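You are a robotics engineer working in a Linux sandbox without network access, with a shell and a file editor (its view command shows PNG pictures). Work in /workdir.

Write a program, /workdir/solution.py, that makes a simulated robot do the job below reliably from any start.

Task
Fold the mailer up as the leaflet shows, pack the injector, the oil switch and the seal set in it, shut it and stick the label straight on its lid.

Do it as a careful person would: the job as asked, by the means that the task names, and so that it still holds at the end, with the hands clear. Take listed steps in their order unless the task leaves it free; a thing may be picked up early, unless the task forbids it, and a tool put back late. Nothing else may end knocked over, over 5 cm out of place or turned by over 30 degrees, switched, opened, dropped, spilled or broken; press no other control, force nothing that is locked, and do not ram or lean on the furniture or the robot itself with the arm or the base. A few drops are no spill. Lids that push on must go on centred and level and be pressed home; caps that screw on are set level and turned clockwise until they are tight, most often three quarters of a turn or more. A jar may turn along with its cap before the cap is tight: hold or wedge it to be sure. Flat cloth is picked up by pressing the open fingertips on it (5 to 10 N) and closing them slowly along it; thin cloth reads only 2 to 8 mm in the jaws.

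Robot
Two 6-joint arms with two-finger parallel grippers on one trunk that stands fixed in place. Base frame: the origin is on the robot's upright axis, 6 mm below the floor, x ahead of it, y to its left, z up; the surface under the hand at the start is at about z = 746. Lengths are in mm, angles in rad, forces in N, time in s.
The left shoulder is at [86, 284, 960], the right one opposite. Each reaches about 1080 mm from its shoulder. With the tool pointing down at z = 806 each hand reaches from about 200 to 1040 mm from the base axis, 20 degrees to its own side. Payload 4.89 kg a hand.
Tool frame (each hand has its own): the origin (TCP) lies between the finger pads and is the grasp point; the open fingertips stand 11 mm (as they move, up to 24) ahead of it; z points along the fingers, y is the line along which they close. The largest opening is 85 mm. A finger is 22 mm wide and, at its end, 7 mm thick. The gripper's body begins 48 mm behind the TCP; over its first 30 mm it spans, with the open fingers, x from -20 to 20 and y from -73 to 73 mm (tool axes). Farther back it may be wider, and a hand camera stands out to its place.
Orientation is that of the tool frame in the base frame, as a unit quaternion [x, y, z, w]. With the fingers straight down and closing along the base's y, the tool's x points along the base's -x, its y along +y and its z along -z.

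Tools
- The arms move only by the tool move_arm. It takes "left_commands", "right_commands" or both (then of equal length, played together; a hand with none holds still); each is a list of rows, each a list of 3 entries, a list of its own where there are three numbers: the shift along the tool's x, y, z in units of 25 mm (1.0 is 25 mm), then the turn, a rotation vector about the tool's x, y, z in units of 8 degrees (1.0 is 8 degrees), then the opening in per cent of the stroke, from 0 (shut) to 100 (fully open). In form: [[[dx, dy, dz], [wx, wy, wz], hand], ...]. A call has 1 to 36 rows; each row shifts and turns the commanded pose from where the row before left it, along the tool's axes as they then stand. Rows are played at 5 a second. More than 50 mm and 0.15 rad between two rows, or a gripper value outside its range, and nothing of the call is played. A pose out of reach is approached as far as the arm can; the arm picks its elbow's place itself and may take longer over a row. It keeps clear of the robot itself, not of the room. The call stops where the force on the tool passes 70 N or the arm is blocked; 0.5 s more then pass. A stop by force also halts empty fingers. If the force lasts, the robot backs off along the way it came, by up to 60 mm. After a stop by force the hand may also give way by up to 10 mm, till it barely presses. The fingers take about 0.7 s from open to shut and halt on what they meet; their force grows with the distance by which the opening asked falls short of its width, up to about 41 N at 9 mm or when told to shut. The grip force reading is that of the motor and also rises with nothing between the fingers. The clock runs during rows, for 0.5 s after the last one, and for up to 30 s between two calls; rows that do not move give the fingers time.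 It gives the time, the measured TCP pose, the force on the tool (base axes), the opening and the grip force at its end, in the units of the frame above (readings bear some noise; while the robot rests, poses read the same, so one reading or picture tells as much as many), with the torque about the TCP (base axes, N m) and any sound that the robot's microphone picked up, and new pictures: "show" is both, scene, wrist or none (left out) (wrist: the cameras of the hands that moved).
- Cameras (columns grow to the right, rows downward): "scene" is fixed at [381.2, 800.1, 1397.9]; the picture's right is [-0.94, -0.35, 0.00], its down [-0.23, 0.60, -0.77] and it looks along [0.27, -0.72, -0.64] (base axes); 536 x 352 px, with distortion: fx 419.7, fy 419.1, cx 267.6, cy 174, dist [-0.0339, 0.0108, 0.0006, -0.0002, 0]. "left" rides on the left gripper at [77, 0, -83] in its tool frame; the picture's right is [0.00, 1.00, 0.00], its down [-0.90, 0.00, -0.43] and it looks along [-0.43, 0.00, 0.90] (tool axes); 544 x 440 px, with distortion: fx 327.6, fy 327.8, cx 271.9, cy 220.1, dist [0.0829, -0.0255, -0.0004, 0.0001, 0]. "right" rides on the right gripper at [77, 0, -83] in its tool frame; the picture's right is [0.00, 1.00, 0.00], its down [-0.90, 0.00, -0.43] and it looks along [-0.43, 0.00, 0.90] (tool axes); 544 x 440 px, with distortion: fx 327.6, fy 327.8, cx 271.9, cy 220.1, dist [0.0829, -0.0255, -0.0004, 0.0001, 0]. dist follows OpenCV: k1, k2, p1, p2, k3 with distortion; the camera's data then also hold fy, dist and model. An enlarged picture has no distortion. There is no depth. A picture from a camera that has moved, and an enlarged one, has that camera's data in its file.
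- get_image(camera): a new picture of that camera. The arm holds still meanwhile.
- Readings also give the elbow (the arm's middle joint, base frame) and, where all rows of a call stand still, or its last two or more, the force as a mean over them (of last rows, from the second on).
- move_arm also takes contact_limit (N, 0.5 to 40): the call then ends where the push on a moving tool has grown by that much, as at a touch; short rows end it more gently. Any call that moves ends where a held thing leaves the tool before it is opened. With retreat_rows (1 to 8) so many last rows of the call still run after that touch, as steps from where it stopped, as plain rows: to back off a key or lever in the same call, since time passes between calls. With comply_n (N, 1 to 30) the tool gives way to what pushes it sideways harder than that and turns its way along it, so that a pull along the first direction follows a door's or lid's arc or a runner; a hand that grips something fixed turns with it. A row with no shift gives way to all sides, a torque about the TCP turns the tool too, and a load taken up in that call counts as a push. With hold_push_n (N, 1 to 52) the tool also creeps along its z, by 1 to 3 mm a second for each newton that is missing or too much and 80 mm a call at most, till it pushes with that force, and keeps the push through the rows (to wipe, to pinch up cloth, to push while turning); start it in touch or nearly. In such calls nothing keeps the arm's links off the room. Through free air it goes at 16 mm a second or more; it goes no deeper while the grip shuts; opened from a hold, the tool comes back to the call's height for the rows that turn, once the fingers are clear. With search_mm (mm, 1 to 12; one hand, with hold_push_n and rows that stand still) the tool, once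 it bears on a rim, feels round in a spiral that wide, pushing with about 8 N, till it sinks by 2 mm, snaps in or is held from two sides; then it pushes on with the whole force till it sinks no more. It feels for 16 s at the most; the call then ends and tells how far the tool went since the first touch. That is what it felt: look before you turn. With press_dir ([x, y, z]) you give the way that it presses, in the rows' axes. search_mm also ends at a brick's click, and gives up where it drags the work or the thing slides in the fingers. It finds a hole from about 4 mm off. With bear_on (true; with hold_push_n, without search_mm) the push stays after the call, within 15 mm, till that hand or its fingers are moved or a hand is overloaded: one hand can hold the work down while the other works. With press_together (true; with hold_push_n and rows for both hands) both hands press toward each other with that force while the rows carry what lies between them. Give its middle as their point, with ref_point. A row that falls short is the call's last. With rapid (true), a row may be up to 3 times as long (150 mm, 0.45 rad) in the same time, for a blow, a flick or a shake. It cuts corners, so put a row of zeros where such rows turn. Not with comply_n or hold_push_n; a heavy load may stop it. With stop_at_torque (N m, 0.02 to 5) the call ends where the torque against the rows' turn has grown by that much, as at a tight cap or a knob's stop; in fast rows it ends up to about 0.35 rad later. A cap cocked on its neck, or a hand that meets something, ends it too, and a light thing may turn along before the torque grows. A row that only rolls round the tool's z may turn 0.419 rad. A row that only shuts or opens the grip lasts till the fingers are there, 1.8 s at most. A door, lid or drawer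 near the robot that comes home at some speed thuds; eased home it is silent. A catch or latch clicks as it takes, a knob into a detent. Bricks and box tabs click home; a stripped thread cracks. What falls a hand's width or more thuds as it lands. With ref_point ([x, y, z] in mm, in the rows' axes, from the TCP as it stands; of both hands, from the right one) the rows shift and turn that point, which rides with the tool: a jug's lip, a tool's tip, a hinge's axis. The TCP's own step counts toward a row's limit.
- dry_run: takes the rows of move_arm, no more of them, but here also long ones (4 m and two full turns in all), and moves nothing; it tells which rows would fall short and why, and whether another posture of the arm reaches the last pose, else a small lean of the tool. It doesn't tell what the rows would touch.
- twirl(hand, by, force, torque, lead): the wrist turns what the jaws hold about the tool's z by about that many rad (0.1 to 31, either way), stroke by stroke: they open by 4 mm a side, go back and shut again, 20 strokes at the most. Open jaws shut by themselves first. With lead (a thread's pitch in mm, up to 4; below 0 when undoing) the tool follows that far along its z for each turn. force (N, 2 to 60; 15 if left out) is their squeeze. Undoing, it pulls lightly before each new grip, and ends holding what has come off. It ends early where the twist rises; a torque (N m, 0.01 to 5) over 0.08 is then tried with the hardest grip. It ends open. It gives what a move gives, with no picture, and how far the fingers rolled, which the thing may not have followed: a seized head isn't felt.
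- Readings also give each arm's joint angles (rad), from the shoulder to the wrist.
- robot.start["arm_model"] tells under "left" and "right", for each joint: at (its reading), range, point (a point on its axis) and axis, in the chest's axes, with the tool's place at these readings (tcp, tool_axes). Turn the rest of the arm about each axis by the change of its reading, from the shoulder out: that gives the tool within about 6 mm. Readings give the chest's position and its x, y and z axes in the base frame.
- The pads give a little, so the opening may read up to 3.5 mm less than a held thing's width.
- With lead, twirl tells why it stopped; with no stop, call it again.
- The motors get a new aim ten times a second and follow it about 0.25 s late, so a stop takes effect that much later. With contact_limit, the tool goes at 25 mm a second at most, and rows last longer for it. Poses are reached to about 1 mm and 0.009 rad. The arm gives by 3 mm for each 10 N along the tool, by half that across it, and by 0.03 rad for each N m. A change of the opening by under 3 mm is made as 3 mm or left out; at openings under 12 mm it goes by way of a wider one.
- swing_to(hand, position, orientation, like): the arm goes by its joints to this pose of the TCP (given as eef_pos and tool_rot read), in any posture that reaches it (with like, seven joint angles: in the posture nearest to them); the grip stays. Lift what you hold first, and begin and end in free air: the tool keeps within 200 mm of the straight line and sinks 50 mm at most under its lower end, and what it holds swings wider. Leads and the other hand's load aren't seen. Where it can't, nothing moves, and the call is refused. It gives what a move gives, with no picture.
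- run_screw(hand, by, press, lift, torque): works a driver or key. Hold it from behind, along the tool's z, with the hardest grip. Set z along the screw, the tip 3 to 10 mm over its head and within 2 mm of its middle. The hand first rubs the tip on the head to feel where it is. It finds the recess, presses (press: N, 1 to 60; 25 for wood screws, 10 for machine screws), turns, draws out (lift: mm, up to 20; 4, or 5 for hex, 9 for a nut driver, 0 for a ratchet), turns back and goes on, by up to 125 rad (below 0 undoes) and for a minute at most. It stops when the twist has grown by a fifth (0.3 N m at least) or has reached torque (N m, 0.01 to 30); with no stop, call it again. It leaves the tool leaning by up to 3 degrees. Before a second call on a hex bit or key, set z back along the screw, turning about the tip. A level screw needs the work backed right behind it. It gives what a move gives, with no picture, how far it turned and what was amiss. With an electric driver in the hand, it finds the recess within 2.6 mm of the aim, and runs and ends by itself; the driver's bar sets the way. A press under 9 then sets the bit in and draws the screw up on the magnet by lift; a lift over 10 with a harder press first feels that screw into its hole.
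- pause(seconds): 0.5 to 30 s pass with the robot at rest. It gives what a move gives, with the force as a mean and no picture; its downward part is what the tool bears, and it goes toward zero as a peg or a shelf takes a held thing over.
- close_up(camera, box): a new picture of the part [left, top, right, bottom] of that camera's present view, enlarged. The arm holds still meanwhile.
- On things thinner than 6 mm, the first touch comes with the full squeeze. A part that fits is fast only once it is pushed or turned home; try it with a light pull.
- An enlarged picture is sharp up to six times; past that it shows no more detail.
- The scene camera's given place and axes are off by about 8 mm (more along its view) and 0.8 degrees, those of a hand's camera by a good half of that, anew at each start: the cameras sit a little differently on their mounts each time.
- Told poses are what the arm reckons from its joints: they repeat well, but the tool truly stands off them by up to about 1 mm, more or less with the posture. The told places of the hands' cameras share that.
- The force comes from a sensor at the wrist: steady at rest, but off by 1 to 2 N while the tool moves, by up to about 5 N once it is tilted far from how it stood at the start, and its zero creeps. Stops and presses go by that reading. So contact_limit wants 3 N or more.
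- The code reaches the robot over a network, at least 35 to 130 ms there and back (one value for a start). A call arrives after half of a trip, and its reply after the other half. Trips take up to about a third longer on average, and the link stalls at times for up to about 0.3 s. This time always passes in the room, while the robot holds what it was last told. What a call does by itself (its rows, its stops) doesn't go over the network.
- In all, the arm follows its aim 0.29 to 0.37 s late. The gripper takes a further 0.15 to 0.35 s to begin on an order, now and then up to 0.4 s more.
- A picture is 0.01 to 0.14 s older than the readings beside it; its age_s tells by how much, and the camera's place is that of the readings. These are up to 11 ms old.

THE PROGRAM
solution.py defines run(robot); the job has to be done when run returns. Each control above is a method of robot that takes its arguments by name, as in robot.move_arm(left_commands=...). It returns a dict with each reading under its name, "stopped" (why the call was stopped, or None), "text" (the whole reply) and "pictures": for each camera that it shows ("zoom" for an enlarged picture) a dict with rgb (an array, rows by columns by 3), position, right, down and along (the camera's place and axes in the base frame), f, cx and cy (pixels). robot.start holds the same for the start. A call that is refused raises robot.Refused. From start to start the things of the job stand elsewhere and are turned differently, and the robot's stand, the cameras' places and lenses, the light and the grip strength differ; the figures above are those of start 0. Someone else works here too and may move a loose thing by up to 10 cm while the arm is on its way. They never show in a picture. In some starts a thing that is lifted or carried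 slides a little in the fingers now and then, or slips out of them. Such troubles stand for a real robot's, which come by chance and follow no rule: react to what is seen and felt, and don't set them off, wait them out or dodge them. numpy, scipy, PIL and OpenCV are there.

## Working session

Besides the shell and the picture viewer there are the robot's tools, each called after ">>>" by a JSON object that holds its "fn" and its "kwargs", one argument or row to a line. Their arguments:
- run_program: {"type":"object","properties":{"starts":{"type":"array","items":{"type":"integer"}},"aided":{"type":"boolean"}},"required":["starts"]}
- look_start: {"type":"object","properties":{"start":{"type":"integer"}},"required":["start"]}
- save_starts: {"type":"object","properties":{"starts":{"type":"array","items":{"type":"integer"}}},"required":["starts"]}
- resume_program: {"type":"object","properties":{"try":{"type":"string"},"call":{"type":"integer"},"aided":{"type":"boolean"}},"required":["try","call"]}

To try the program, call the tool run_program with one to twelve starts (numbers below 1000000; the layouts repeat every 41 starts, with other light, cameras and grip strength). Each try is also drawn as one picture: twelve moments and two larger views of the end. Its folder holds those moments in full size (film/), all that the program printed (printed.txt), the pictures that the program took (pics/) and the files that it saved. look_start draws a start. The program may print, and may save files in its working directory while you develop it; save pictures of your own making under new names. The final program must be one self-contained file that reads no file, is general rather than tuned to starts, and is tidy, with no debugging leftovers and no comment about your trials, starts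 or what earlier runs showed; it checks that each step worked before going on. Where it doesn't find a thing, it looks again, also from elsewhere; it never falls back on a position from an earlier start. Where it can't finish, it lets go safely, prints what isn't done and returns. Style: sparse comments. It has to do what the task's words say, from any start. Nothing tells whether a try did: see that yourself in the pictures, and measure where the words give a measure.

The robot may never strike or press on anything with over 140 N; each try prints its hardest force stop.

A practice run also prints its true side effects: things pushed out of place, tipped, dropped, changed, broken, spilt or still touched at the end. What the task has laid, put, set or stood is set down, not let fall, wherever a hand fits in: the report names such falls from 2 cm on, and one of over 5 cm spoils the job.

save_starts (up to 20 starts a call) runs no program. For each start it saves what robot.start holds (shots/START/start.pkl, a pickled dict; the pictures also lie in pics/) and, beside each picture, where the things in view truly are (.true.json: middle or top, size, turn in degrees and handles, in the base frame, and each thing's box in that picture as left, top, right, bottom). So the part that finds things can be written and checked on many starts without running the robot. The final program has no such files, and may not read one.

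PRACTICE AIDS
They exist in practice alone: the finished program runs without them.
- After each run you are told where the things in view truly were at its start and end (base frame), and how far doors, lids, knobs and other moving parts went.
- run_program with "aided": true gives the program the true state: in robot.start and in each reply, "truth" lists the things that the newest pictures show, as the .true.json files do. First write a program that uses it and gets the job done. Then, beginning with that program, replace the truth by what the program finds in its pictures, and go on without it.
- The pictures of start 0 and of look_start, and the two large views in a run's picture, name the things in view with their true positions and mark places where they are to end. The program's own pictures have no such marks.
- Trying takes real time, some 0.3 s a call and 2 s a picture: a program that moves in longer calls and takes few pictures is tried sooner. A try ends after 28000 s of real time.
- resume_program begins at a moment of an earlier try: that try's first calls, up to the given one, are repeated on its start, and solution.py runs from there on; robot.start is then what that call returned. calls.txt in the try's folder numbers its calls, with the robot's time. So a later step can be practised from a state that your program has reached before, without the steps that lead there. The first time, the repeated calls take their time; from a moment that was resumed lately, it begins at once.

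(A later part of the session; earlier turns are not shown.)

```bash
cd /workdir && cat dev/geom.py dev/see.py
```

```text
# The blank, flat, in its own frame: x to the right, y toward the lid, z up from the table.
# name: (parent, point on the crease, way the panel extends, outline)
def both_halves(half):
    return half + [(-x, y) for x, y in reversed(half)]


PANELS = {
    'base': (None, (0, 0), (0, 1), both_halves([(103.2, -61.5), (103.2, 61.5)])),
    'front': ('base', (0, -61.5), (0, -1),
              both_halves([(4, -111.8), (8.5, -115.5), (10.5, -122.3), (100, -122.3), (100, -61.5)])),
    'back': ('base', (0, 61.5), (0, 1), both_halves([(100, 61.5), (100, 122.6)])),
    'lid': ('back', (0, 122.6), (0, 1), both_halves([(92, 122.6), (92, 242.3)])),
    'tuck': ('lid', (0, 242.3), (0, 1),
             both_halves([(87.5, 242.3), (87.5, 277), (84.5, 286.5), (77, 294.4), (66, 297.5)])),
}
EAR = [(100, 65), (110, 65.5), (152.5, 65.6), (157.3, 70), (157.3, 105), (133, 118), (100, 121)]
WING = [(92, 125.5), (104, 127.8), (117, 136.8), (131, 153.3), (144, 176), (144, 217.5), (92, 236.4)]
for side in (1, -1):
    for name, parent, crease, outline in (
            ('front ear', 'front', 100, [(x, -y) for x, y in reversed(EAR)]),
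            ('back ear', 'back', 100, EAR),
            ('wing', 'lid', 92, WING),
            ('outer', 'base', 103.2, [(103.2, -62.5), (164.2, -62.5), (164.2, 62.5), (103.2, 62.5)]),
            ('top', ('outer', side), 164.2, [(164.2, -59), (171.1, -59), (171.1, 59), (164.2, 59)]),
            ('inner', ('top', side), 171.1, [(171.1, -59), (230.3, -56), (230.3, 56), (171.1, 59)])):
        PANELS[name, side] = (parent, (side * crease, 0), (side, 0), [(side * x, y) for x, y in outline][::side])


def panel_frame(name, angles, panels=PANELS):
    """Turn and shift that take a point of the flat blank to its place in the folded one."""
    parent, crease, way, _ = panels[name]
    if parent is None:
        return np.eye(3), np.zeros(3)
    R0, t0 = panel_frame(parent, angles, panels)
    R = cv2.Rodrigues(vec(way[1], -way[0], 0) * np.radians(angles.get(name, 0.0)))[0]
    pivot = vec(*crease, 1.5)
    return R0 @ R, t0 + R0 @ (pivot - R @ pivot)


def lean(tilt, toward, camera):
    """Tool axes with the wrist leaning toward a bearing and the camera on the side of another."""
    axis = vec(-sind(toward), cosd(toward), 0)
    return Rot.from_rotvec(axis * np.radians(tilt)).as_matrix() @ aim(-UP, (cosd(camera), sind(camera), 0))


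# Corners of the shut fingers' ends, from the point between the tips.
TIP_HULL = np.array([(sx * x, sy * y, z) for sx in (1, -1) for sy in (1, -1) for x, y, z in
                     ((6, 7.3, 0), (9.5, 7.3, -1.5), (11, 7.3, -5), (7, 12.5, -6.5), (7, 14.3, -12))])


def touching(point, push, R):
    """Where the tip of shut fingers stands when they bear on a face at a point."""
    hull = TIP_HULL @ R.T
    depth = hull @ push
    weight = np.exp(depth - depth.max())
    contact = weight @ hull / weight.sum()
    return np.asarray(point, float) - contact - push * (depth.max() - contact @ push)


def behind(name, spot, angles, R):
    """Tip position of shut fingers that bear on a panel's outer face."""
    Rp, t = panel_frame(name, angles)
    return touching(Rp @ vec(*spot, 0) + t, Rp[:, 2], R)

def slant(side, tilt, toward, camera):
    """As lean, with bearings given for the right hand and mirrored for the left."""
    return lean(tilt, *[a if side > 0 else 180 - a for a in (toward, camera)])


def tilted(side, out, forward):
    """Tool axes with the camera toward the robot, leaning outward from the mailer and toward the robot."""
    return turn('y', side * out) @ turn('x', forward) @ lean(0, 0, -90)


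LENS = vec(77, 0, -83)


def viewpoint(frame, target, distance, R, gap=0.0):
    """The pose from which the hand's camera sees a point past its own fingers."""
    tcp = np.asarray(target, float) - R @ (distance * vec(-sind(10), 0, cosd(10)) + LENS)
    return frame.pose(tcp + R[:, 2] * tip_length(gap), R, gap)


def hand_capsules(pose, whole):
    half = pose.gap / 2
    parts = [((0, 0, -85), (0, 0, -260), 45)]
    for s in (1, -1):
        parts += [((0, s * (half + 6), -5), (0, s * (half + 8), -50), 16),
                  ((0, s * (half + 18), -58), (0, s * 52, -100), 24)]
    if whole:
        parts += [((82, 0, -130), (-45, 0, -130), 34), ((0, 0, -265), (0, 0, -300), 120)]
    return [(pose.tip + pose.R @ vec(*a), pose.tip + pose.R @ vec(*b), r) for a, b, r in parts]


class View:
    """A picture of a hand's camera; mounts holds how the cameras truly sit."""

    def __init__(self, hand, picture, mounts, poses):
        self.hand, self.mounts, self.rgb = hand, mounts, np.asarray(picture['rgb'])
        self.raw = dict(picture)  # DEBUG
        self.place = vec(*picture['position'])
        self.axes = np.column_stack([picture[k] for k in ('right', 'down', 'along')])
        self.focal = vec(picture['f'], picture.get('fy', picture['f']))
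        self.middle = vec(picture['cx'], picture['cy'])
        self.dist = picture.get('dist', np.zeros(5))
        self.smooth = cv2.GaussianBlur(self.rgb.astype('f4'), (0, 0), 0.7)
        self.blue = np.ascontiguousarray(self.smooth[..., 2])
        self.blockers = [c for h, p in poses.items() for c in hand_capsules(p, h != hand)]

    def camera(self, state=None):
        d = vec(*[(state or {}).get((self.hand, i), self.mounts.get((self.hand, i), 0.0)) for i in range(6)])
        return self.place + self.axes @ d[:3], self.axes @ cv2.Rodrigues(np.radians(d[3:]))[0]

    def project(self, P, state=None):
        eye, axes = self.camera(state)
        d = (P - eye) @ axes
        depth = np.maximum(d[..., 2], 1e-3)
        x, y, k = d[..., 0] / depth, d[..., 1] / depth, self.dist
        r2 = np.minimum(x * x + y * y, 1.6)
        s = 1 + k[0] * r2 + k[1] * r2 * r2 + 2 * k[2] * np.clip(y, -2, 2) + 2 * k[3] * np.clip(x, -2, 2)
        return np.stack([x * s + k[3] * r2, y * s + k[2] * r2], -1) * self.focal + self.middle

    def shows(self, P):
        """Which points lie in the picture and are not behind a hand."""
        uv = self.project(P)
        ok = (uv > 4).all(-1) & (uv < vec(*self.blue.shape[::-1]) - 5).all(-1)
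        eye = self.camera()[0]
        ray = P - eye
        length2 = (ray * ray).sum(-1)
        for a, b, r in self.blockers:
            for c in np.linspace(a, b, 2 + int(1.5 * np.linalg.norm(b - a) / r)) - eye:
                along = ray @ c
                t = np.clip(along / length2, 0, 1)
                ok &= c @ c - 2 * t * along + t * t * length2 > r * r
        return ok

    def sample(self, image, uv):
        uv = np.clip(uv, -10, 2000).astype('f4')
        return cv2.remap(image, uv[..., 0], uv[..., 1], cv2.INTER_LINEAR, borderMode=cv2.BORDER_REPLICATE)

    def steps(self, uv, normal, reach):
        """How sharply the picture turns from pale to dark along these normals, every half pixel."""
        at = np.arange(-int(2 * reach) - 2, int(2 * reach) + 3) / 2
        line = uv[:, None] + at[:, None] * normal[:, None]
        across = normal[:, None, ::-1] * (1, -1)
        b = sum(self.sample(self.blue, line + k * across) for k in (-1.5, 0, 1.5)) / 3
        level = maximum_filter1d(b, 11, axis=1)[:, 2:-2]
        return at[2:-2], (b[:, :-4] - b[:, 4:]) / (level + 15)


class Sheet:
    """Hinged panels whose outlines are matched to pictures. A state holds x, y, z, yaw and the creases' angles."""

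    def __init__(self, panels, thickness):
        self.panels, self.names, self.thickness = panels, list(panels), thickness
        self.raster = np.full((1400, 1400), 255, np.uint8)
        rows = []
        for i, (name, (parent, crease, way, outline)) in enumerate(panels.items()):
            corners = np.array(outline, float)
            cv2.fillPoly(self.raster, [np.round(corners * 2 + 700).astype(np.int32)], i)
            creases = [(c, w, o) for n, (p, c, w, o) in panels.items() if p and name in (n, p)]
            for a, b in zip(corners, np.roll(corners, -1, 0)):
                n = int(np.linalg.norm(b - a) / 5)
                for t in (np.arange(n) + 0.5) / max(n, 1):
                    p = a + t * (b - a)
                    cut = not any(abs((p - c) @ w) < 0.1 for c, w, _ in creases)
                    rows.append((i, cut, *p, 0, *unit(b - a)[::-1] * (1, -1), 0))
        rows = np.array(rows)
        self.owner, self.cut, self.spot, self.out = rows[:, 0].astype(int), rows[:, 1] > 0, rows[:, 2:5], rows[:, 5:]

    def frames(self, s):
        R0 = turn('z', s['yaw']) @ turn('x', s.get('pitch', 0)) @ turn('y', s.get('roll', 0))
        R, t = zip(*[panel_frame(n, s, self.panels) for n in self.names])
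        return R0 @ np.array(R), np.array(t) @ R0.T + (s['x'], s['y'], s['z'])

    def first_hit(self, frames, eye, P, skip):
        """Distance past each point at which its line of sight meets another panel."""
        length = np.linalg.norm(P - eye, axis=1)
        first = np.full(len(P), np.inf)
        for i, (R, t) in enumerate(zip(*frames)):
            e, ray = (eye - t) @ R, (P - eye) @ R
            k = (self.thickness * (e[2] > 0) - e[2]) / np.where(abs(ray[:, 2]) < 1e-6, 1e-6, ray[:, 2])
            cell = np.clip((e[:2] + k[:, None] * ray[:, :2]) * 2 + 700.5, 0, 1399).astype(int)
            hit = (self.raster[cell[:, 1], cell[:, 0]] == i) & (k > 0) & (skip != i)
            first = np.where(hit, np.minimum(first, (k - 1) * length), first)
        return first

    def edges(self, s, view, only=None):
        """The outline points that this view should show: their numbers, flat places, pixels and normals."""
        frames = R, t = self.frames(s)
        eye = view.camera(s)[0]
        n = np.flatnonzero(np.isin(self.owner, [self.names.index(k) for k in only or self.names]))
        R, t, spot = R[self.owner[n]], t[self.owner[n]], self.spot[n].copy()
        spot[:, 2] = self.thickness * (((eye - t) * R[:, :, 2]).sum(1) > 0)
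        P, out = np.einsum('nij,nj->ni', R, spot) + t, np.einsum('nij,nj->ni', R, self.out[n])
        uv = view.project(P, s)
        along = view.project(P + np.cross(R[:, :, 2], out), s) - uv
        normal = along[:, ::-1] * (1, -1) / (np.linalg.norm(along, axis=1)[:, None] + 1e-9)
        spread = ((view.project(P + out, s) - uv) * normal).sum(1)
        normal *= np.sign(spread)[:, None]
        far_face = P + R[:, :, 2] * (self.thickness - 2 * spot[:, 2:])
        rim = ((view.project(far_face, s) - uv) * normal).sum(1)
        margin = out * (2 / np.maximum(abs(spread), 0.2))[:, None]
        ok = view.shows(P) & (abs(spread) > 0.2)
        ok &= self.first_hit(frames, eye, P - margin, self.owner[n]) > -3
        beyond = self.first_hit(frames, eye, P + margin, self.owner[n])
        ok &= np.isinf(beyond) | (self.cut[n] & (rim > 1.2) & (beyond > -3))
        return n[ok], spot[ok], uv[ok], normal[ok]

    def support(self, s, views, only=None, reach=2.0):
        """For each outline point in sight, how clearly the pictures show an edge there, from 0 to 1."""
        found = [np.zeros(0)]
        for view in views:
            _, _, uv, normal = self.edges(s, view, only)
            if len(uv):
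                found.append(np.clip((view.steps(uv, normal, reach)[1].max(1) - 0.06) / 0.1, 0, 1))
        return np.concatenate(found)

    def scan(self, s, views, key, values, only=None):
        scores = [(self.support({**s, key: v}, views, only) - 0.4).sum() for v in values]
        return {**s, key: float(values[int(np.argmax(np.convolve(scores, (1, 2, 1), 'same')))])}

    def fit(self, start, views, free, reaches=(8, 4, 2.5, 2), only=None):
        """Refine the free entries of a state; free gives how far off each may be."""
        keys, sigma = list(free), vec(*free.values())
        x = x0 = vec(*[start.get(k, 0.0) for k in keys])

        def state(values):
            return {**start, **dict(zip(keys, values))}

        def misses(values):
            s = state(values)
            R, t = self.frames(s)
            return np.concatenate([((view.project(np.einsum('nij,nj->ni', R[own], spot) + t[own], s) - goal)
                                    * normal).sum(1) for view, own, spot, goal, normal in matches])

        for reach in reaches:
            matches = []
            for view in views:
                n, spot, uv, normal = self.edges(state(x), view, only)
                if len(n):
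                    at, drop = view.steps(uv, normal, reach + 0.5)
                    best = (drop * np.exp(-0.5 * (at / reach) ** 2))[:, 1:-1].argmax(1) + 1
                    for _ in range(2):
                        a, b, c = [drop[np.arange(len(n)), best + k] for k in (-1, 0, 1)]
                        shift = at[best] + 0.25 * (a - c) / np.minimum(a - 2 * b + c, -1e-6)
                        best = np.clip(best + (c > b) - 1 * (a > b), 1, len(at) - 2)
                    ok = (b > 0.09) & (b >= np.maximum(a, c))
                    matches.append((view, self.owner[n][ok], spot[ok], (uv + shift[:, None] * normal)[ok], normal[ok]))
            if sum(len(m[1]) for m in matches) < 5:
                break
            miss = misses(x)
            J = np.column_stack([(misses(x + 0.02 * e) - miss) / 0.02 for e in np.eye(len(x))])
            step = np.zeros(len(x))
            for scale in np.linspace(reach / 2, reach / 4, 6):
                weight = 0.3 / (1 + ((miss + J @ step) / scale) ** 2)
                step = -np.linalg.solve(J.T * weight @ J + np.diag(sigma ** -2),
                                        J.T * weight @ miss + (x - x0) / sigma ** 2)
            x = x + step
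        self.matches = matches  # DEBUG
        return state(x)


MAILER = Sheet(PANELS, 3.0)
CELL = 4.0
GRID = np.dstack(np.meshgrid(np.arange(250, 1300, CELL), np.arange(-900, 900, CELL)))


def from_above(view, z):
    """The picture laid out on a level plane over GRID, and where it holds."""
    P = np.dstack([GRID, np.full(GRID.shape[:2], z)])
    return view.sample(view.smooth, view.project(P)) + 4, view.shows(P)


def wood_and_card(view, z):
    rgb, seen = from_above(view, z)
    warm, yellow = np.log(rgb[..., 0] / rgb[..., 2]), np.log(rgb[..., 1] / rgb[..., 2])
    middle = seen & (abs(GRID[..., 0] - 750) < 170) & (abs(GRID[..., 1]) < 600)
    if middle.sum() < 100:
        return np.zeros_like(seen), np.zeros_like(seen), seen
    sure = middle & (yellow > np.percentile(yellow[middle], 85) - 0.15)
    wood = (abs(yellow - np.median(yellow[sure])) < 0.2) & (abs(warm - np.median(warm[sure])) < 0.3)
    card = (warm < np.median(warm[sure]) - 0.4) & (rgb[..., 2] > 1.3 * np.median(rgb[..., 2][sure]))
    return wood & seen, card & seen, seen


def spot_blank(views, z):
    """Rough place of the flat blank, by matching its shape at every turn."""
    evidence = np.clip(sum(card * 1.0 - wood for wood, card, _ in [wood_and_card(v, z) for v in views]), -1, 1)
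    shape = cv2.resize((MAILER.raster < 255).astype('f4'), (175, 175), interpolation=cv2.INTER_AREA)
    shape = 2 * shape - cv2.dilate(shape, np.ones((11, 11)))
    best = []
    for yaw in range(-180, 180, 3):
        turned = cv2.warpAffine(shape, cv2.getRotationMatrix2D((87, 87), -yaw, 1), (175, 175))
        score = cv2.filter2D(evidence.astype('f4'), -1, turned, borderType=cv2.BORDER_CONSTANT)
        best.append((score.max(), *GRID.reshape(-1, 2)[score.argmax()], z, yaw))
    return dict(zip(('x', 'y', 'z', 'yaw'), max(best)[1:]))


def table_edge(views, z, near=None):
    """A frame on the table's front edge, with x along it to the right and y into the table."""
    along = np.arange(-500.0, 501, 8)
    if near is None:
        near, depth, turns = Frame((500, 0, z), -90), np.arange(-260.0, 261), np.arange(-14, 14.1, 0.2)
    else:
        depth, turns = np.arange(-45.0, 46), np.arange(-2, 2.01, 0.05)
    P = near.o + along[:, None, None] * near.R[:, 0] + depth[None, :, None] * near.R[:, 1]
    rise = np.zeros(P.shape[:2], 'f4')
    for view in views:
        rgb = view.sample(view.smooth, view.project(P)) + 4
        yellow = cv2.GaussianBlur(np.log(rgb[..., 1] ** 2 / rgb[..., 2] / rgb[..., 0]), (9, 1), 1.5)
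        rise += np.clip(np.gradient(yellow, axis=1), 0, 0.08) * view.shows(P)
    best = []
    for a in turns:
        cols = np.arange(len(depth)) + along[:, None] * np.tan(np.radians(a))
        score = np.sum([np.interp(c, np.arange(len(depth)), r, 0, 0) for c, r in zip(cols, rise)], axis=0)
        best.append((score.max(), depth[score.argmax()], a))
    score, shift, a = max(best)
    return Frame(near.point(0, shift, 0), near.yaw + a) if score > 0.8 else None


# name: (size, the colour channel that stands out, and by how much)
CARTONS = {'injector': ((105, 46, 22), 0, 0.5), 'seal set': ((70, 45, 22), 1, 0.11),
           'oil switch': ((60, 36, 32), 2, 0.17)}
COMPASS = np.array([(cosd(a), sind(a)) for a in range(0, 360, 10)])
CORNERS = np.array([(x, y, z) for z in (0, 1) for x, y in ((-0.5, -0.5), (0.5, -0.5), (0.5, 0.5), (-0.5, 0.5))])


def carton_blobs(view, white, name, level):
    """Patches of a carton's colour: where they would lie at that level, their size in mm2 and their outline."""
    _, channel, margin = CARTONS[name]
    tone = np.log(view.smooth / white + 0.03)
    lead = tone[..., channel] - np.delete(tone, channel, axis=2).max(2)
    mask = ((lead > margin) & (tone.max(2) > -1.9)).astype(np.uint8)
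    eye, axes = view.camera()
    join = 2 * int(6 * view.focal[0] / (eye[2] - level)) + 1
    count, labels = cv2.connectedComponents(cv2.dilate(mask, np.ones((join, join))))
    for k in np.argsort(-np.bincount(labels[mask > 0], minlength=count))[:8]:
        pixels = np.argwhere((labels == k) & (mask > 0))[:, ::-1]
        if len(pixels) > 30:
            hull = cv2.convexHull(pixels.astype('f4'))[:, 0]
            rays = np.c_[(hull - view.middle) / view.focal, np.ones(len(hull))] @ axes.T
            if (rays[:, 2] < -0.2).all():
                flat = (eye + rays * (level - eye[2]) / rays[:, 2:])[:, :2]
                yield (flat.max(0) + flat.min(0)) / 2, cv2.contourArea(flat.astype('f4')), hull


def find_carton(views, whites, name, floor, where, tolerance):
    """The frame under a carton's middle, with x along its length; where tells which places count."""
    size = vec(*CARTONS[name][0])
    fits = []
    for view in views:
        for spot, area, hull in carton_blobs(view, whites[view.hand], name, floor + size[2] / 2):
            if not (0.35 < area / size[0] / size[1] < 3.2 and where(vec(*spot, floor))):
                continue
            scale = np.linalg.norm(view.camera()[0] - (*spot, floor)) / view.focal[0]

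            def corners(q):
                return CORNERS * size @ turn('z', q[2]).T + (q[0], q[1], floor)

            def misses(q):
                outline = (view.project(corners(q)) @ COMPASS.T).max(0) + q[3]
                spare = (outline - (hull @ COMPASS.T).max(0)) * scale
                return np.append(np.where(spare > 0, 2 * np.log1p(abs(spare) / 2), spare), 3 * q[3])

            fit = min((least_squares(misses, (*spot, a, 0), loss='soft_l1', max_nfev=25) for a in (0, 45, 90, 135)),
                      key=lambda f: f.cost)
            hidden = 1 - view.shows(corners(fit.x)).mean()
            fits.append((np.sqrt(np.mean(fit.fun ** 2)) + 4 * hidden + 0.5 * scale, *fit.x[:3]))
    if fits and min(fits)[0] < tolerance:
        _, x, y, yaw = min(fits)
        note('carton', name, np.round(min(fits), 1))  # DEBUG
        return Frame((x, y, floor), yaw)
    return None


LABEL = Sheet({'label': (None, (0, 0), (0, 1), both_halves([(55, -46), (55, 46)]))}, 0.0)
FEEDER_HEIGHT = 75.0


def spot_label(views, whites, z):
    """Rough place of the label: a pale oblong with the dark feeder behind it."""
    shape = np.zeros((2, 61, 61), 'f4')
    shape[0, 19:42, 17:44] = 1
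    shape[1, 42:55, 15:46] = 1
    shape[0] = 2 * shape[0] - cv2.dilate(shape[0], np.ones((5, 5)))
    pale, dark = np.zeros((2, *GRID.shape[:2]), 'f4')
    for view in views:
        rgb, seen = from_above(view, z + FEEDER_HEIGHT)
        rgb = rgb / whites[view.hand]
        pale += seen * (cv2.morphologyEx(rgb[..., 2], cv2.MORPH_CLOSE, np.ones((5, 5))) > 0.7)
        dark += seen * ((rgb[..., 2] < 0.5) & (rgb[..., 2] > rgb[..., 1]) & (rgb[..., 2] < 1.8 * rgb[..., 0]))
    best = []
    for yaw in range(-180, 180, 3):
        warp = cv2.getRotationMatrix2D((30, 30), -yaw, 1)
        a, b = [cv2.filter2D(np.minimum(e, 1), -1, cv2.warpAffine(k, warp, (61, 61))) / k[k > 0].sum()
                for e, k in zip((pale, dark), shape)]
        score = a * np.maximum(b, 0)
        best.append((score.max(), *GRID.reshape(-1, 2)[score.argmax()], z + FEEDER_HEIGHT, yaw))
    return dict(zip(('x', 'y', 'z', 'yaw'), max(best)[1:])) if max(best)[0] > 0.25 else None


def card_colour(views, s):
    """The colour that each hand's camera gives the flat blank."""
    P = np.mgrid[-80:81:10, -100:281:10, 3:4].reshape(3, -1).T @ turn('z', s['yaw']).T + (s['x'], s['y'], s['z'])
    return {h: np.median(np.vstack([v.sample(v.smooth, v.project(P)[None])[0][v.shows(P)]
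                                    for v in views if v.hand == h]), axis=0) for h in ('left', 'right')}
```

```bash
cd /workdir && cat dev/place.py dev/main.py dev/dbg.py mk.py
```

```text
PLACE = dict(x=15, y=15, yaw=5)


class Job(Rig):
    """The robot and what it knows of the scene."""

    def __init__(self, robot):
        super().__init__(robot)
        self.mounts, self.cartons = {}, {}
        self.box = self.edge = self.label = self.whites = None

    @property
    def M(self):
        return frame_of(self.box)

    def look(self, paths=None, hands=None):
        if paths:
            self.move(paths, speed=200, rest=2)
        poses = {h: self.measured(h) for h in self.at}
        views = [View(h, self.robot.get_image(camera=h)['pictures'][h], self.mounts, poses) for h in hands or paths]
        keep(self, views)  # DEBUG
        return views


def frame_of(state):
    return Frame((state['x'], state['y'], state['z']), state['yaw'])


def over(g, hand, goal, height=130):
    """A way to the goal that first rises to this height above the table."""
    level = g.box['z'] + height
    return [p.moved(UP * max(0, level - p.tip[2])) for p in (g.at[hand], goal)] + [goal]


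def overviews(g):
    """Pairs of pictures of the whole table, from one vantage after another."""
    room = Frame((0, 0, 740), -90)
    for across, ahead, distance, tilt in ((270, 565, 540, 0), (270, 830, 570, 18), (470, 720, 500, 10),
                                          (170, 720, 480, 10)):
        poses = {HAND[s]: viewpoint(room, (s * across, ahead, 0), distance, lean(tilt, -90, -90)) for s in HAND}
        yield g.look({h: [g.at[h].moved(UP * max(0, 1010 - g.at[h].tip[2])), p] for h, p in poses.items()})


def find_blank(g, z):
    views = []
    for pair in overviews(g):
        views += pair
        if len(views) > 2:
            state = MAILER.fit(spot_blank(views, z), views, dict(PLACE, z=10), (12, 8, 5))
            if MAILER.support(state, views, reach=5).sum() > 200:
                return state, views
    raise Halt('the flat mailer was not found')


def middle(g):
    """A frame at the middle of the flat blank."""
    return Frame(g.M.point(0, 50, 0), g.M.yaw)


def survey(g):
    g.box, views = find_blank(g, 741)
    square = Frame(middle(g).o, -90)
    for across, tilt, toward, camera in ((50, 28, -45, -20), (60, 34, -35, -150)):
        views += g.look({HAND[s]: viewpoint(square, (s * across, 0, 0), 380, slant(s, tilt, toward, camera))
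                         for s in HAND})
    mounts = {(h, i): 4 if i < 3 else 0.5 for h in g.at for i in range(6)}
    g.box = MAILER.fit(g.box, views, {**PLACE, 'z': 10, **mounts}, (12, 7, 4))
    g.move({h: [p.moved(UP * 100), p] for h, p in finger_spots(square, g.box['z'] - square.o[2] + 16).items()})
    g.move({h: p.moved(UP * -19) for h, p in g.at.items()}, speed=30, rest=1)
    if min(g.force(h)[2] for h in g.at) < 3:
        g.move({h: p.moved(UP * -7) for h, p in g.at.items()}, speed=30, rest=1)
    g.box['z'] = np.mean([g.measured(h).tip[2] for h in g.at]) - 3.2
    g.move({h: p.moved(UP * 60) for h, p in g.at.items()})
    g.box = MAILER.fit(g.box, views, {**PLACE, **mounts}, (5, 3, 2, 2))
    g.mounts.update({k: g.box.pop(k) for k in mounts})
    g.whites, z = card_colour(views, g.box), g.box['z']
    more = overviews(g)
    while not find_things(g, views):
        pair = next(more, None)
        if pair is None:
            raise Halt('the table edge, the label or a carton was not found')
        views += pair
    close = g.look({HAND[s]: over(g, HAND[s], g.edge.pose((s * 200, 90, 220), lean(0, 0, -90))) for s in HAND})
    g.edge = table_edge(close, z, g.edge) or g.edge
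    versus(g, 'survey edge %.0f %.1f' % (g.edge.o[0], g.edge.yaw))  # DEBUG


def find_things(g, views):
    z = g.box['z']
    g.edge, g.label = table_edge(views[:2] + views[8:], z), spot_label(views[:4] + views[8:], g.whites, z)
    if not (g.edge and g.label):
        return False
    g.label = LABEL.fit(g.label, views, dict(PLACE, z=2))
    g.cartons = {name: find_carton(views, g.whites, name, z, lambda p: on_table(g, p), 9) for name in CARTONS}
    return all(g.cartons.values())


def on_table(g, p):
    return 0 < g.edge.local(p)[1] < 620 and abs(p[1]) < 750


def outside(frame, size, P):
    """Distance of points from an oblong that is centred in a frame."""
    return np.linalg.norm(np.maximum(abs(frame.local(P)[..., :2]) - vec(*size[:2]) / 2, 0), axis=-1)


FEEDER = (120, 118, 75)
OVERHANG = 20.0


def feeder(g):
    return Frame(frame_of(g.label).point(0, 36, -FEEDER[2]), g.label['yaw'])


def workplace(g):
    """Where the mailer is folded: left of the feeder, with its front over the table's edge."""
    corners = g.edge.local([feeder(g).point(c * (120, 164, 0)) for c in CORNERS])
    return Frame(g.edge.point(min(0, corners[:, 0].min() - 300), OVERHANG, 0), g.edge.yaw)


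def outlines(path):
    """Points on the blank's rim along a path of its middle; a path's rows are x, y, z, yaw."""
    rim = MAILER.spot[MAILER.cut][::3] - (0, 50, 0)
    return np.array([rim @ turn('z', p[3]).T + p[:3] for p in path])


def plan_slide(g):
    """A path to the workplace that keeps off the feeder and off what stands at the back of the table."""
    start, work = vec(*middle(g).o, g.M.yaw), workplace(g)
    yaw = start[3] + wrap(work.yaw - start[3])
    pivot, goal = work.point(0, 160, 0), vec(*work.point(0, 50, 0), yaw)
    routes = [[start, goal]]
    for bearing in (-90, -120, -150, 180, -60):
        for length in (10, 60, 130):
            aside = start + (*work.R @ vec(cosd(bearing), sind(bearing), 0) * length, 0)
            routes += [[start, aside, goal], [start, aside, vec(*pivot, start[3]), vec(*pivot, yaw), goal]]
    best = []
    for route in routes:
        path = np.vstack([start] + [np.linspace(a, b, 2 + int(np.linalg.norm((b - a) * (1, 1, 1, 3)) / 14))[1:]
                                    for a, b in zip(route, route[1:])])
        rim = outlines(path)
        room = outside(feeder(g), FEEDER, rim).min(1)
        cell = np.clip(g.M.local(rim[g.edge.local(rim)[..., 1] > 440])[:, :2] * 2 + 700, 0, 1399).astype(int)
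        strays = (MAILER.raster[cell[:, 1], cell[:, 0]] == 255).sum()
        near_edge = np.maximum(0, 60 - g.edge.local(path[1:, :3])[:, 1]).sum()
        best.append((10 * np.maximum(0, 25 - room).sum() + 5 * strays + near_edge + len(path), len(best), path))
    return min(best)[2]


def finger_spots(frame, height):
    return {HAND[s]: above(frame, (s * 105, 0), tilted(s, 8, 0), height) for s in HAND}


def above(frame, spot, R, height):
    """Shut fingers whose lowest point is this high over a spot."""
    return frame.pose(touching((*spot, height), -UP, R), R)


def slide(g, path):
    """Press both hands on the blank and take it along the path."""
    path = path - (0, 0, 0, (path[:, 3].max() + path[:, 3].min()) / 2 + 90)
    steps = [finger_spots(Frame(p[:3], p[3]), -4) for p in path]
    g.move({h: over(g, h, p.moved(UP * 13)) for h, p in steps[0].items()})
    g.move(steps[0], speed=35)
    # The fingers trail behind their aim, so the stroke runs on a little.
    steps.append({h: p.moved(4.5 * unit(p.tip - steps[-2][h].tip)) for h, p in steps[-1].items()})
    g.move({h: [s[h] for s in steps[1:]] for h in g.at}, speed=110, rest=1)
    g.move({h: [p.moved(UP * 12), p.moved(UP * 40)] for h, p in g.at.items()})


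def locate_blank(g):
    square = Frame(middle(g).o, -90)
    views = g.look({HAND[s]: over(g, HAND[s], viewpoint(square, (s * 90, 0, 0), 380, tilted(s, 12, 0))) for s in HAND})
    state = MAILER.fit(g.box, views, PLACE, (16, 10, 5, 2.5, 2))
    note('support %.2f' % MAILER.support(state, views).mean())  # DEBUG
    if MAILER.support(state, views).mean() < 0.6:
        state = dict(find_blank(g, g.box['z'])[0], z=g.box['z'])
    g.box = state
    versus(g, 'blank')  # DEBUG


def place_blank(g):
    for _ in range(10):
        work = workplace(g)
        off = work.local(g.M.o)
        note('off', off.round(1), round(wrap(g.M.yaw - work.yaw), 1))  # DEBUG
        if abs(off[0]) < 15 and abs(off[1]) + 4 * abs(wrap(g.M.yaw - work.yaw)) < 6:
            return
        path = plan_slide(g)
        rim = outlines(path)
        clear_away(g, np.vstack([*rim, rim[-1] - 30 * work.R[:, 0]]))
        strokes = np.ceil(abs(path[-1, 3] - path[0, 3]) / 70 + 1e-6)
        path = path[abs(path[:, 3] - path[0, 3]) <= abs(path[-1, 3] - path[0, 3]) / strokes + 3]
        slide(g, path)
        x, y, _ = Frame(path[-1, :3], path[-1, 3]).point(0, -50, 0)
        g.box.update(x=x, y=y, yaw=path[-1, 3])
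        locate_blank(g)
    raise Halt('the flat mailer would not slide to the edge of the table')


SHOULDER = vec(60, 420)


def stretch(p):
    """How far a point lies beyond the easy reach of the upright left hand."""
    return np.linalg.norm(p[:2] - SHOULDER) - 880


def clear_away(g, swept):
    """Set aside the cartons that lie far off or where the blank will pass."""
    for name in sorted(CARTONS, key=lambda n: -g.cartons[n].o[1]):
        size = CARTONS[name][0]
        for _ in range(4):
            if outside(g.cartons[name], size, swept).min() > 15 and stretch(g.cartons[name].o) < 0:
                break
            grip = pick(g, name, across=True)
            carton = g.cartons[name]
            spots = [Frame(g.edge.point(-left, depth, 0), carton.yaw)
                     for left in range(300, 601, 15) for depth in range(90, 361, 15)]
            others = np.vstack([f.point(c * k * CARTONS[n][0]) for n, f in g.cartons.items() if n != name
                                for c in CORNERS[:4] for k in ((1, 1, 0), (0, 1, 0))])
            spot = min(spots, key=lambda f: np.linalg.norm(f.o - carton.o) + 50 * (
                max(0, 40 - outside(f, size, swept).min()) + max(0, 50 - outside(f, size, others).min())
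                + max(0, 500 - f.o[0]) + max(0, stretch(f.o) + 20)))
            level = unit(grip.R[:, 1] * (1, 1, 0))
            x = np.cross(level, grip.R[:, 2])
            goal = Pose(grip.tip + spot.o - carton.o, aim(np.cross(x, level), x), grip.gap)
            g.move({'left': [grip.moved(UP * 40), goal.moved(UP * 40), goal.moved(UP * 8)]})
            if holds(g, name, across=True):
                g.move({'left': goal.moved(-UP)}, speed=20, contact_limit=6)
                g.cartons[name] = spot
                let_go(g, 'left', 16)
            else:
                let_go(g, 'left', 16)
                seek_carton(g, name)
        else:
            raise Halt('the %s could not be set aside' % name)


def let_go(g, hand, wider):
    g.move({hand: g.at[hand].moved(gap=min(85, g.at[hand].gap + wider))}, rest=3)
    g.move({hand: g.at[hand].moved(UP * 90)})


def holds(g, name, across):
    return g.width('left') > CARTONS[name][0][across] - 3.2


def seek_carton(g, name):
    for views in overviews(g):
        found = find_carton(views, g.whites, name, g.box['z'], lambda p: on_table(g, p), 9)
        if found:
            g.cartons[name] = found
            return
    raise Halt('the %s was not found' % name)


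def pick(g, name, across, depth=14):
    """Grip a carton from above with the left hand, across its width or along its length."""
    size = CARTONS[name][0]

    def grip_pose():
        carton = g.cartons[name]
        camera = 180 + wrap(carton.yaw + (0 if across else 90) - 180, 180)
        x, y = SHOULDER - carton.o[:2]
        R = lean(np.clip(stretch(carton.o) / 4.3, 0, 35), np.degrees(np.arctan2(y, x)), camera)
        return Pose(carton.point(0, 0, max(size[2] - depth, 3 + 42 * abs(R[2, 1]))), R, min(85, size[across] + 22))

    for _ in range(7):
        hover = grip_pose().moved(UP * 100)
        views = g.look({'left': over(g, 'left', hover, 100)})
        found = find_carton(views, g.whites, name, g.box['z'], lambda p: on_table(g, p), 5)
        if not found:
            seek_carton(g, name)
            continue
        g.cartons[name] = found
        if not fake(g) and name in g.robot.T: note('pick', name, found.local(g.robot.T[name]['centre']).round(1), round(wrap(g.robot.T[name]['yaw'] - found.yaw, 180), 1))  # DEBUG
        grip = grip_pose()
        if np.linalg.norm((grip.tip - hover.tip)[:2]) > 25:
            continue
        g.move({'left': [grip.moved(UP * 60), grip.moved(UP * (depth + 12))]})
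        if g.move({'left': grip}, speed=25, contact_limit=7):
            continue
        grip = grip.moved(gap=size[across] - 3)
        g.move({'left': grip}, rest=4)
        note('grip', g.width('left'), g.last.get('left_finger_force'))  # DEBUG
        if holds(g, name, across):
            return grip
        let_go(g, 'left', 25)
    raise Halt('the %s could not be gripped' % name)


STEPS = [('finding the things', survey), ('laying out the mailer', place_blank)]


import pickle, time, traceback
LOG = open('log.txt', 'w', buffering=1)
def note(*a):
    print(*a, file=LOG)
def fake(g): return type(g.robot).__name__=='Fake'
def short(n):
    return (n if isinstance(n,str) else 'RL'[n[1]<0]+n[0]).replace('mailer ','').replace('right ','R').replace('left ','L').replace(' wall','').replace('wall ','').replace('lid wing','wing').replace(' flap','').replace('ack ear','e').replace('ront ear','e')
def log(g, hands):
    r = g.last
    extra = [l for l in r['text'].split('\n') if not l.startswith(('time_s', 'left_', 'right_', 'chest', 'left joints', 'right joints'))]
    s = 't=%.1f' % r['time_s']
    M = g.M if getattr(g,'box',None) else Frame((0, 0, 0), 0)
    f = lambda a: ','.join('%.0f' % x for x in a)
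    for h in hands:
        m = g.measured(h)
        s += ' | %s %s e %s F %s g %.1f' % (h[0], f(M.local(m.tip)), f((m.tip - g.at[h].tip) @ M.R), f(g.force(h) @ M.R), r[h + '_grip_width'])
    note(s.replace('-0,','0,').replace('-0 ','0 '), *[e[:110] for e in extra])
class Spy:
    def __init__(s, robot): s.r=robot; s.start=robot.start; s.Refused=robot.Refused; s.n=0; s.T={}; s.all={}
    def __getattr__(s, name):
        def call(**k):
            s.n+=1; r=getattr(s.r,name)(**k)
            if name=='move_arm': s.T={}
            if r.get('pictures'):
                s.T.update({t['name']:t for t in r.get('truth',[])}); s.all.update(s.T)
            return r
        return call
def versus(g,tag,keys=()):
    """Compare the belief with the truth of the newest pictures."""
    if fake(g): return
    T=g.robot.T; m=T.get('mailer'); A={short(n):t['now'] for n,t in T.items() if 'now' in t}
    s='SEE %s'%tag
    if m: s+=' err %.1f,%.1f,%.1f %.1fd t%d'%(*g.M.local(vec(*m['centre'])-UP*1.5),wrap(m['yaw']-g.M.yaw),m['tilt'])
    s+=''.join(' %s=%.0f/%s'%(short(k),g.box[k],'%.0f'%A.pop(short(k)) if short(k) in A else '?') for k in keys)
    note(s,'|',' '.join('%s=%.0f'%kv for kv in sorted(A.items()) if abs(kv[1])>1.5 and abs(kv[1]-90)>3.5))
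def tell(g,tag,*cams):
    if fake(g): return
    for c in cams: g.robot.get_image(camera=c)
    versus(g,tag)
def keep(g,views):
    if fake(g): return
    pickle.dump(dict(views=[(v.hand,v.raw) for v in views],poses={h:vars(g.measured(h)) for h in g.at},T=dict(g.robot.T),state=freeze(g)),open('v%03d.pkl'%g.robot.n,'wb'))
def freeze(g):
    def f(x):
        if isinstance(x,Pose): return ('Pose',x.tip.tolist(),x.R.tolist(),x.gap)
        if isinstance(x,Frame): return ('Frame',x.o.tolist(),float(x.yaw))
        if isinstance(x,dict): return {k:f(v) for k,v in x.items()}
        if isinstance(x,np.ndarray): return ('array',x.tolist())
        return x.item() if isinstance(x,np.generic) else x
    return f({k:v for k,v in vars(g).items() if k not in('robot','last')})
def thaw(x):
    if isinstance(x,dict): return {k:thaw(v) for k,v in x.items()}
    if isinstance(x,tuple) and x[0]=='Pose': return Pose(x[1],np.array(x[2]),x[3])
    if isinstance(x,tuple) and x[0]=='Frame': return Frame(*x[1:])
    if isinstance(x,tuple) and x[0]=='array': return np.array(x[1])
    return x
def run(robot):
    g = Job(Spy(robot))
    names=[f.__name__ for _,f in STEPS]
    if RESUME: vars(g).update(thaw(RESUME[1])); g.robot.n=RESUME[0]
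    try:
        for _,f in STEPS[names.index(FIRST):names.index(LAST)+1]:
            note('STAGE',f.__name__,g.robot.n,'t=%.0f'%g.last['time_s'])
            open('s_%s.txt'%f.__name__,'w').write(repr((g.robot.n,freeze(g))))
            f(g)
        note('DONE',g.robot.n,'t=%.0f'%g.last['time_s'])
        open('s_next.txt','w').write(repr((g.robot.n,freeze(g))))
    except Halt as e:
        note('HALT', e)
    except Exception:
        note('CRASH', traceback.format_exc())
    if g.box: tell(g,'end','scene','left','right')
"""mk.py FIRST LAST [run]  -> debug solution.py;  mk.py final -> the finished one"""
import sys,re,glob,os,py_compile
os.chdir('/workdir')
FILES=[f for f in 'lib geom see place fold pack shut label main'.split() if os.path.exists(f'dev/{f}.py')]
s=''.join(open(f'dev/{f}.py').read() for f in FILES)
a=sys.argv[1:]
if a[0]=='final':
    s=''.join(l for l in s.splitlines(True) if '# DEBUG' not in l)
else:
    r=None
    if len(a)>2:
        d=glob.glob('runs/'+a[2]+'*')[0];f=f'{d}/s_{a[0]}.txt'
        r=open(f if os.path.exists(f) else d+'/s_next.txt').read();print('resume',d[5:],'call',eval(r)[0])
    s+=open('dev/dbg.py').read()+(open('dev/exp.py').read() if os.path.exists('dev/exp.py') else '')+f'\nFIRST,LAST={a[0]!r},{a[1]!r}\nRESUME={r}\n'
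open('solution.py','w').write(s);py_compile.compile('solution.py',doraise=True);os.system('date')
```

```bash
cd /workdir && cat old/f1.py
```

```text
HAND = {1: 'right', -1: 'left'}


def bearing(side, a):
    """A bearing given for the right half of the mailer, mirrored for the left half."""
    return a if side > 0 else 180 - a


def slant(side, tilt, toward, camera):
    return lean(tilt, bearing(side, toward), bearing(side, camera))


def above(g, spot, R, height):
    """Shut fingers whose lowest point is this high over the table."""
    return g.M.pose(touching((*spot, height), -UP, R), R)


def hold(g, hand, spot, R, force=28, level=3.0, by=60):
    g.move({hand: [above(g, spot, R, level + by), above(g, spot, R, level + 6)]})
    g.move({hand: above(g, spot, R, level - force / 2.6)}, speed=30)


def rise(g, hand, by=60):
    g.move({hand: [g.at[hand].moved(UP * 14), g.at[hand].moved(UP * by)]}, speed=100)


def drag(g, goal, spots):
    R = lean(0, 0, 180)
    start = g.M
    def at(M, z):
        return {h: Pose(M.point(*s, z), R, 0) for h, s in spots.items()}
    g.move(at(start, 60))
    g.move(at(start, 8))
    g.move(at(start, -4), speed=30)
    steps = [at(Frame(start.o + t * (goal.o - start.o), start.yaw + t * wrap(goal.yaw - start.yaw)), -4) for t in np.linspace(0, 1, 7)[1:]]
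    g.M = goal
    g.move({h: [s[h] for s in steps] for h in spots}, speed=100, rest=1)
    g.move(at(goal, 60))


def on_back_arc(g, a):
    r = np.interp(a, (0, 90), (206, 196))
    return g.M.pose((66, 61.5 + r * cosd(a) + 12.5 * sind(a), 1.5 + r * sind(a) - 10 * cosd(a)), lean(50, 0, -90))


def raise_back(g):
    M = g.M
    V = lean(0, 0, -90)
    R = lean(50, 0, -90)
    g.move({'left': [above(g, (-30, -100), V, 60), above(g, (-30, -100), V, 7)],
            'right': [M.pose((135, 272, 90), R), M.pose((110, 272, 12), R)]})
    g.move({'left': above(g, (-30, -100), V, -12)}, speed=20, rest=1)
    check(g, 'seesaw')
    g.move({'right': M.pose((66, 270, 10), R)}, speed=60)
    g.move({'left': above(g, (-30, -100), V, 10)}, speed=30)
    rise(g, 'left', 40)
    hold(g, 'left', (-50, 15), lean(30, 180, -90), by=30)
    g.angles['back'] = 75
    g.move({'right': [on_back_arc(g, a) for a in (15, 30, 45, 60, 75)]}, speed=120)
    check(g, 'up')
    g.angles['back'] = 35
    g.move({'right': [on_back_arc(g, a) for a in (60, 45, 28)]}, speed=120)
    check(g, 'rest')
    rise(g, 'left', 40)
    hold(g, 'left', (-205, 15), lean(25, 180, -90), by=30)


def on_back_wall(g, a, spot=(0, 108)):
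    R = lean(np.interp(a, (70, 135), (42, 5)), 70, -20)
    return g.M.pose(behind('back', spot, {'back': a}, R), R)


def bend_back(g, over, start=28):
    g.angles['back'] = 128
    g.move({'right': [on_back_arc(g, a) for a in np.linspace(start, 130, 8)[1:]]}, speed=150)
    R = lean(20, 20, -50)
    g.move({'right': [g.M.pose(behind('lid', (50, 205), {'back': 127}, R), R), on_back_wall(g, 128)]}, speed=100)
    g.angles['back'] = over
    g.move({"right": on_back_wall(g, over)}, speed=40, rest=45)
    check(g, 'over',cam='right')
    g.angles['back'] = 85
    g.move({'right': [on_back_wall(g, a) for a in np.linspace(over, 70, 6)[1:]]}, speed=60)
    check(g, 'free',cam='right')


def on_front_arc(g, a):
    R = lean(np.interp(a, (30, 110), (32, 5)), -90, 0)
    return g.M.pose(behind('front', (45, -108), {'front': a}, R), R)


def raise_front(g, over):
    M = g.M
    R = lean(32, -90, 0)
    rise(g, 'left', 40)
    hold(g, 'left', (-50, 12), lean(35, -160, -90), by=30)
    g.move({'right': [M.pose((200, 150, 200), lean(30, 0, -70)), M.pose((200, -60, 170), lean(15, -60, -30)), M.pose((60, -150, 70), R), M.pose((45, -145, -36), R)]}, speed=200)
    g.move({'right': M.pose((45, -115, -36), R)}, speed=60)
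    g.angles['front'] = over
    g.move({'right': [on_front_arc(g, a) for a in np.linspace(0, over, 11)]}, speed=60, rest=1)
    check(g, 'over')
    g.angles['front'] = 85
    g.move({'right': [on_front_arc(g, a) for a in np.linspace(over, 60, 7)[1:]]}, speed=60, rest=1)
    check(g, 'free')


def on_ear(g, side, end, e):
    """end: 1 for the back ear, -1 for the front one."""
    wall = 'back' if end > 0 else 'front'
    R = slant(side, 45 if end > 0 else 30, end * np.interp(e, (0, 70, 140), (20, -5, -18)), -90)
    return g.M.pose(behind((wall + ' ear', side), (side * 140, end * 82), {wall: 87, (wall + ' ear', side): e}, R), R)


def fold_ear(g, side, end, over):
    hand = HAND[side]
    name = ('back ear' if end > 0 else 'front ear', side)
    first = on_ear(g, side, end, -20)
    g.move({hand: [first.moved(-first.R[:, 2] * 75), first]})
    g.angles[name] = over
    g.move({hand: [on_ear(g, side, end, e) for e in np.linspace(0, over, 9)]}, speed=70, rest=20)
    check(g, 'ear held', cam=hand)
    g.angles[name] = 85
    g.move({hand: [on_ear(g, side, end, e) for e in np.linspace(over, 55, 6)[1:]]}, speed=70)
    g.move({hand: g.at[hand].moved(-g.at[hand].R[:, 2] * 75)})
    check(g, 'ear', cam=hand)


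def tilted(side, out, forward):
    """Tool axes with the camera toward the robot, leaning outward from the mailer and then toward the robot."""
    return turn('y', side * out) @ turn('x', forward) @ lean(0, 0, -90)


def on_flap(g, side, outer, curl):
    """The inner finger bears on the side flap, and the outer one backs the wall once the flap curls over."""
    total = outer + curl
    R = tilted(side, np.interp(total, (30, 100, 200, 260), (32, 14, 14, 0)), np.interp(total, (30, 100, 220), (-12, 15, 38)))
    Rp, t = panel_frame(('inner', side), {('outer', side): outer, ('top', side): curl / 2, ('inner', side): curl / 2})
    out = R[:, 1] * np.sign(R[0, 1] * side)
    hull = np.vstack([TIP_HULL, TIP_HULL * (1, 0, 1)]) @ R.T
    depth = (hull[hull @ out < 0.1] @ Rp[:, 2]).max()
    corner = Rp @ vec(side * np.interp(total, (10, 60, 100, 260), (226, 213, 211, 201)), np.interp(total, (30, 100, 220), (-50, -15, 32)), -depth) + t
    gap = np.interp(curl, (10, 60), (0, 1)) * max(0.0, (105.5 - side * corner[0]) / abs(out[0]))
    return g.M.pose(corner + out * gap / 2, R, gap)


def roll_side(g, side):
    hand = HAND[side]
    M = g.M
    R = tilted(side, 32, -12)
    g.move({hand: [M.pose((side * 255, -55, 60), R), M.pose((side * 250, -55, -22), R)]})
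    g.move({hand: M.pose((side * 232, -52, -22), R)}, speed=60)
    def go(steps, **k):
        o, c = steps[-1]
        g.angles.update({('outer', side): o, ('top', side): c / 2, ('inner', side): c / 2})
        g.move({hand: [on_flap(g, side, o, c) for o, c in steps]}, **k)
    go([(o, min(o, 10)) for o in range(0, 91, 15)], speed=80)
    tell(g, 'raised', hand)
    go([(90, c) for c in (30, 50, 70, 90, 105, 120, 135, 150, 165, 176)], speed=50)
    tell(g, 'rolled', hand)


def latch(g, side):
    hand = HAND[side]
    M = g.M
    R = tilted(side, 0, 38)
    g.move({hand: M.pose((side * 100, 32, 30), R, 8)}, rest=4)
    tell(g, 'light', hand)
    clicks = 0
    for z in (7, 2, -2, -6):
        g.move({hand: M.pose((side * 100, 32, z), R, 8)}, speed=20, rest=1)
        clicks += g.last['text'].count('click')
        tell(g, 'press', hand)
        if g.force(hand)[2] > 45 or clicks > 1: break
    g.move({hand: [M.pose((side * 100, 32, 24), R, 8), M.pose((side * 100, 32, 30), R, 30)]}, rest=2)
    if clicks < 2 and not fake(g): raise Halt('no click')
    g.move({hand: g.at[hand].moved(-g.at[hand].R[:, 2] * 90)})
    tell(g, 'off', hand)
```

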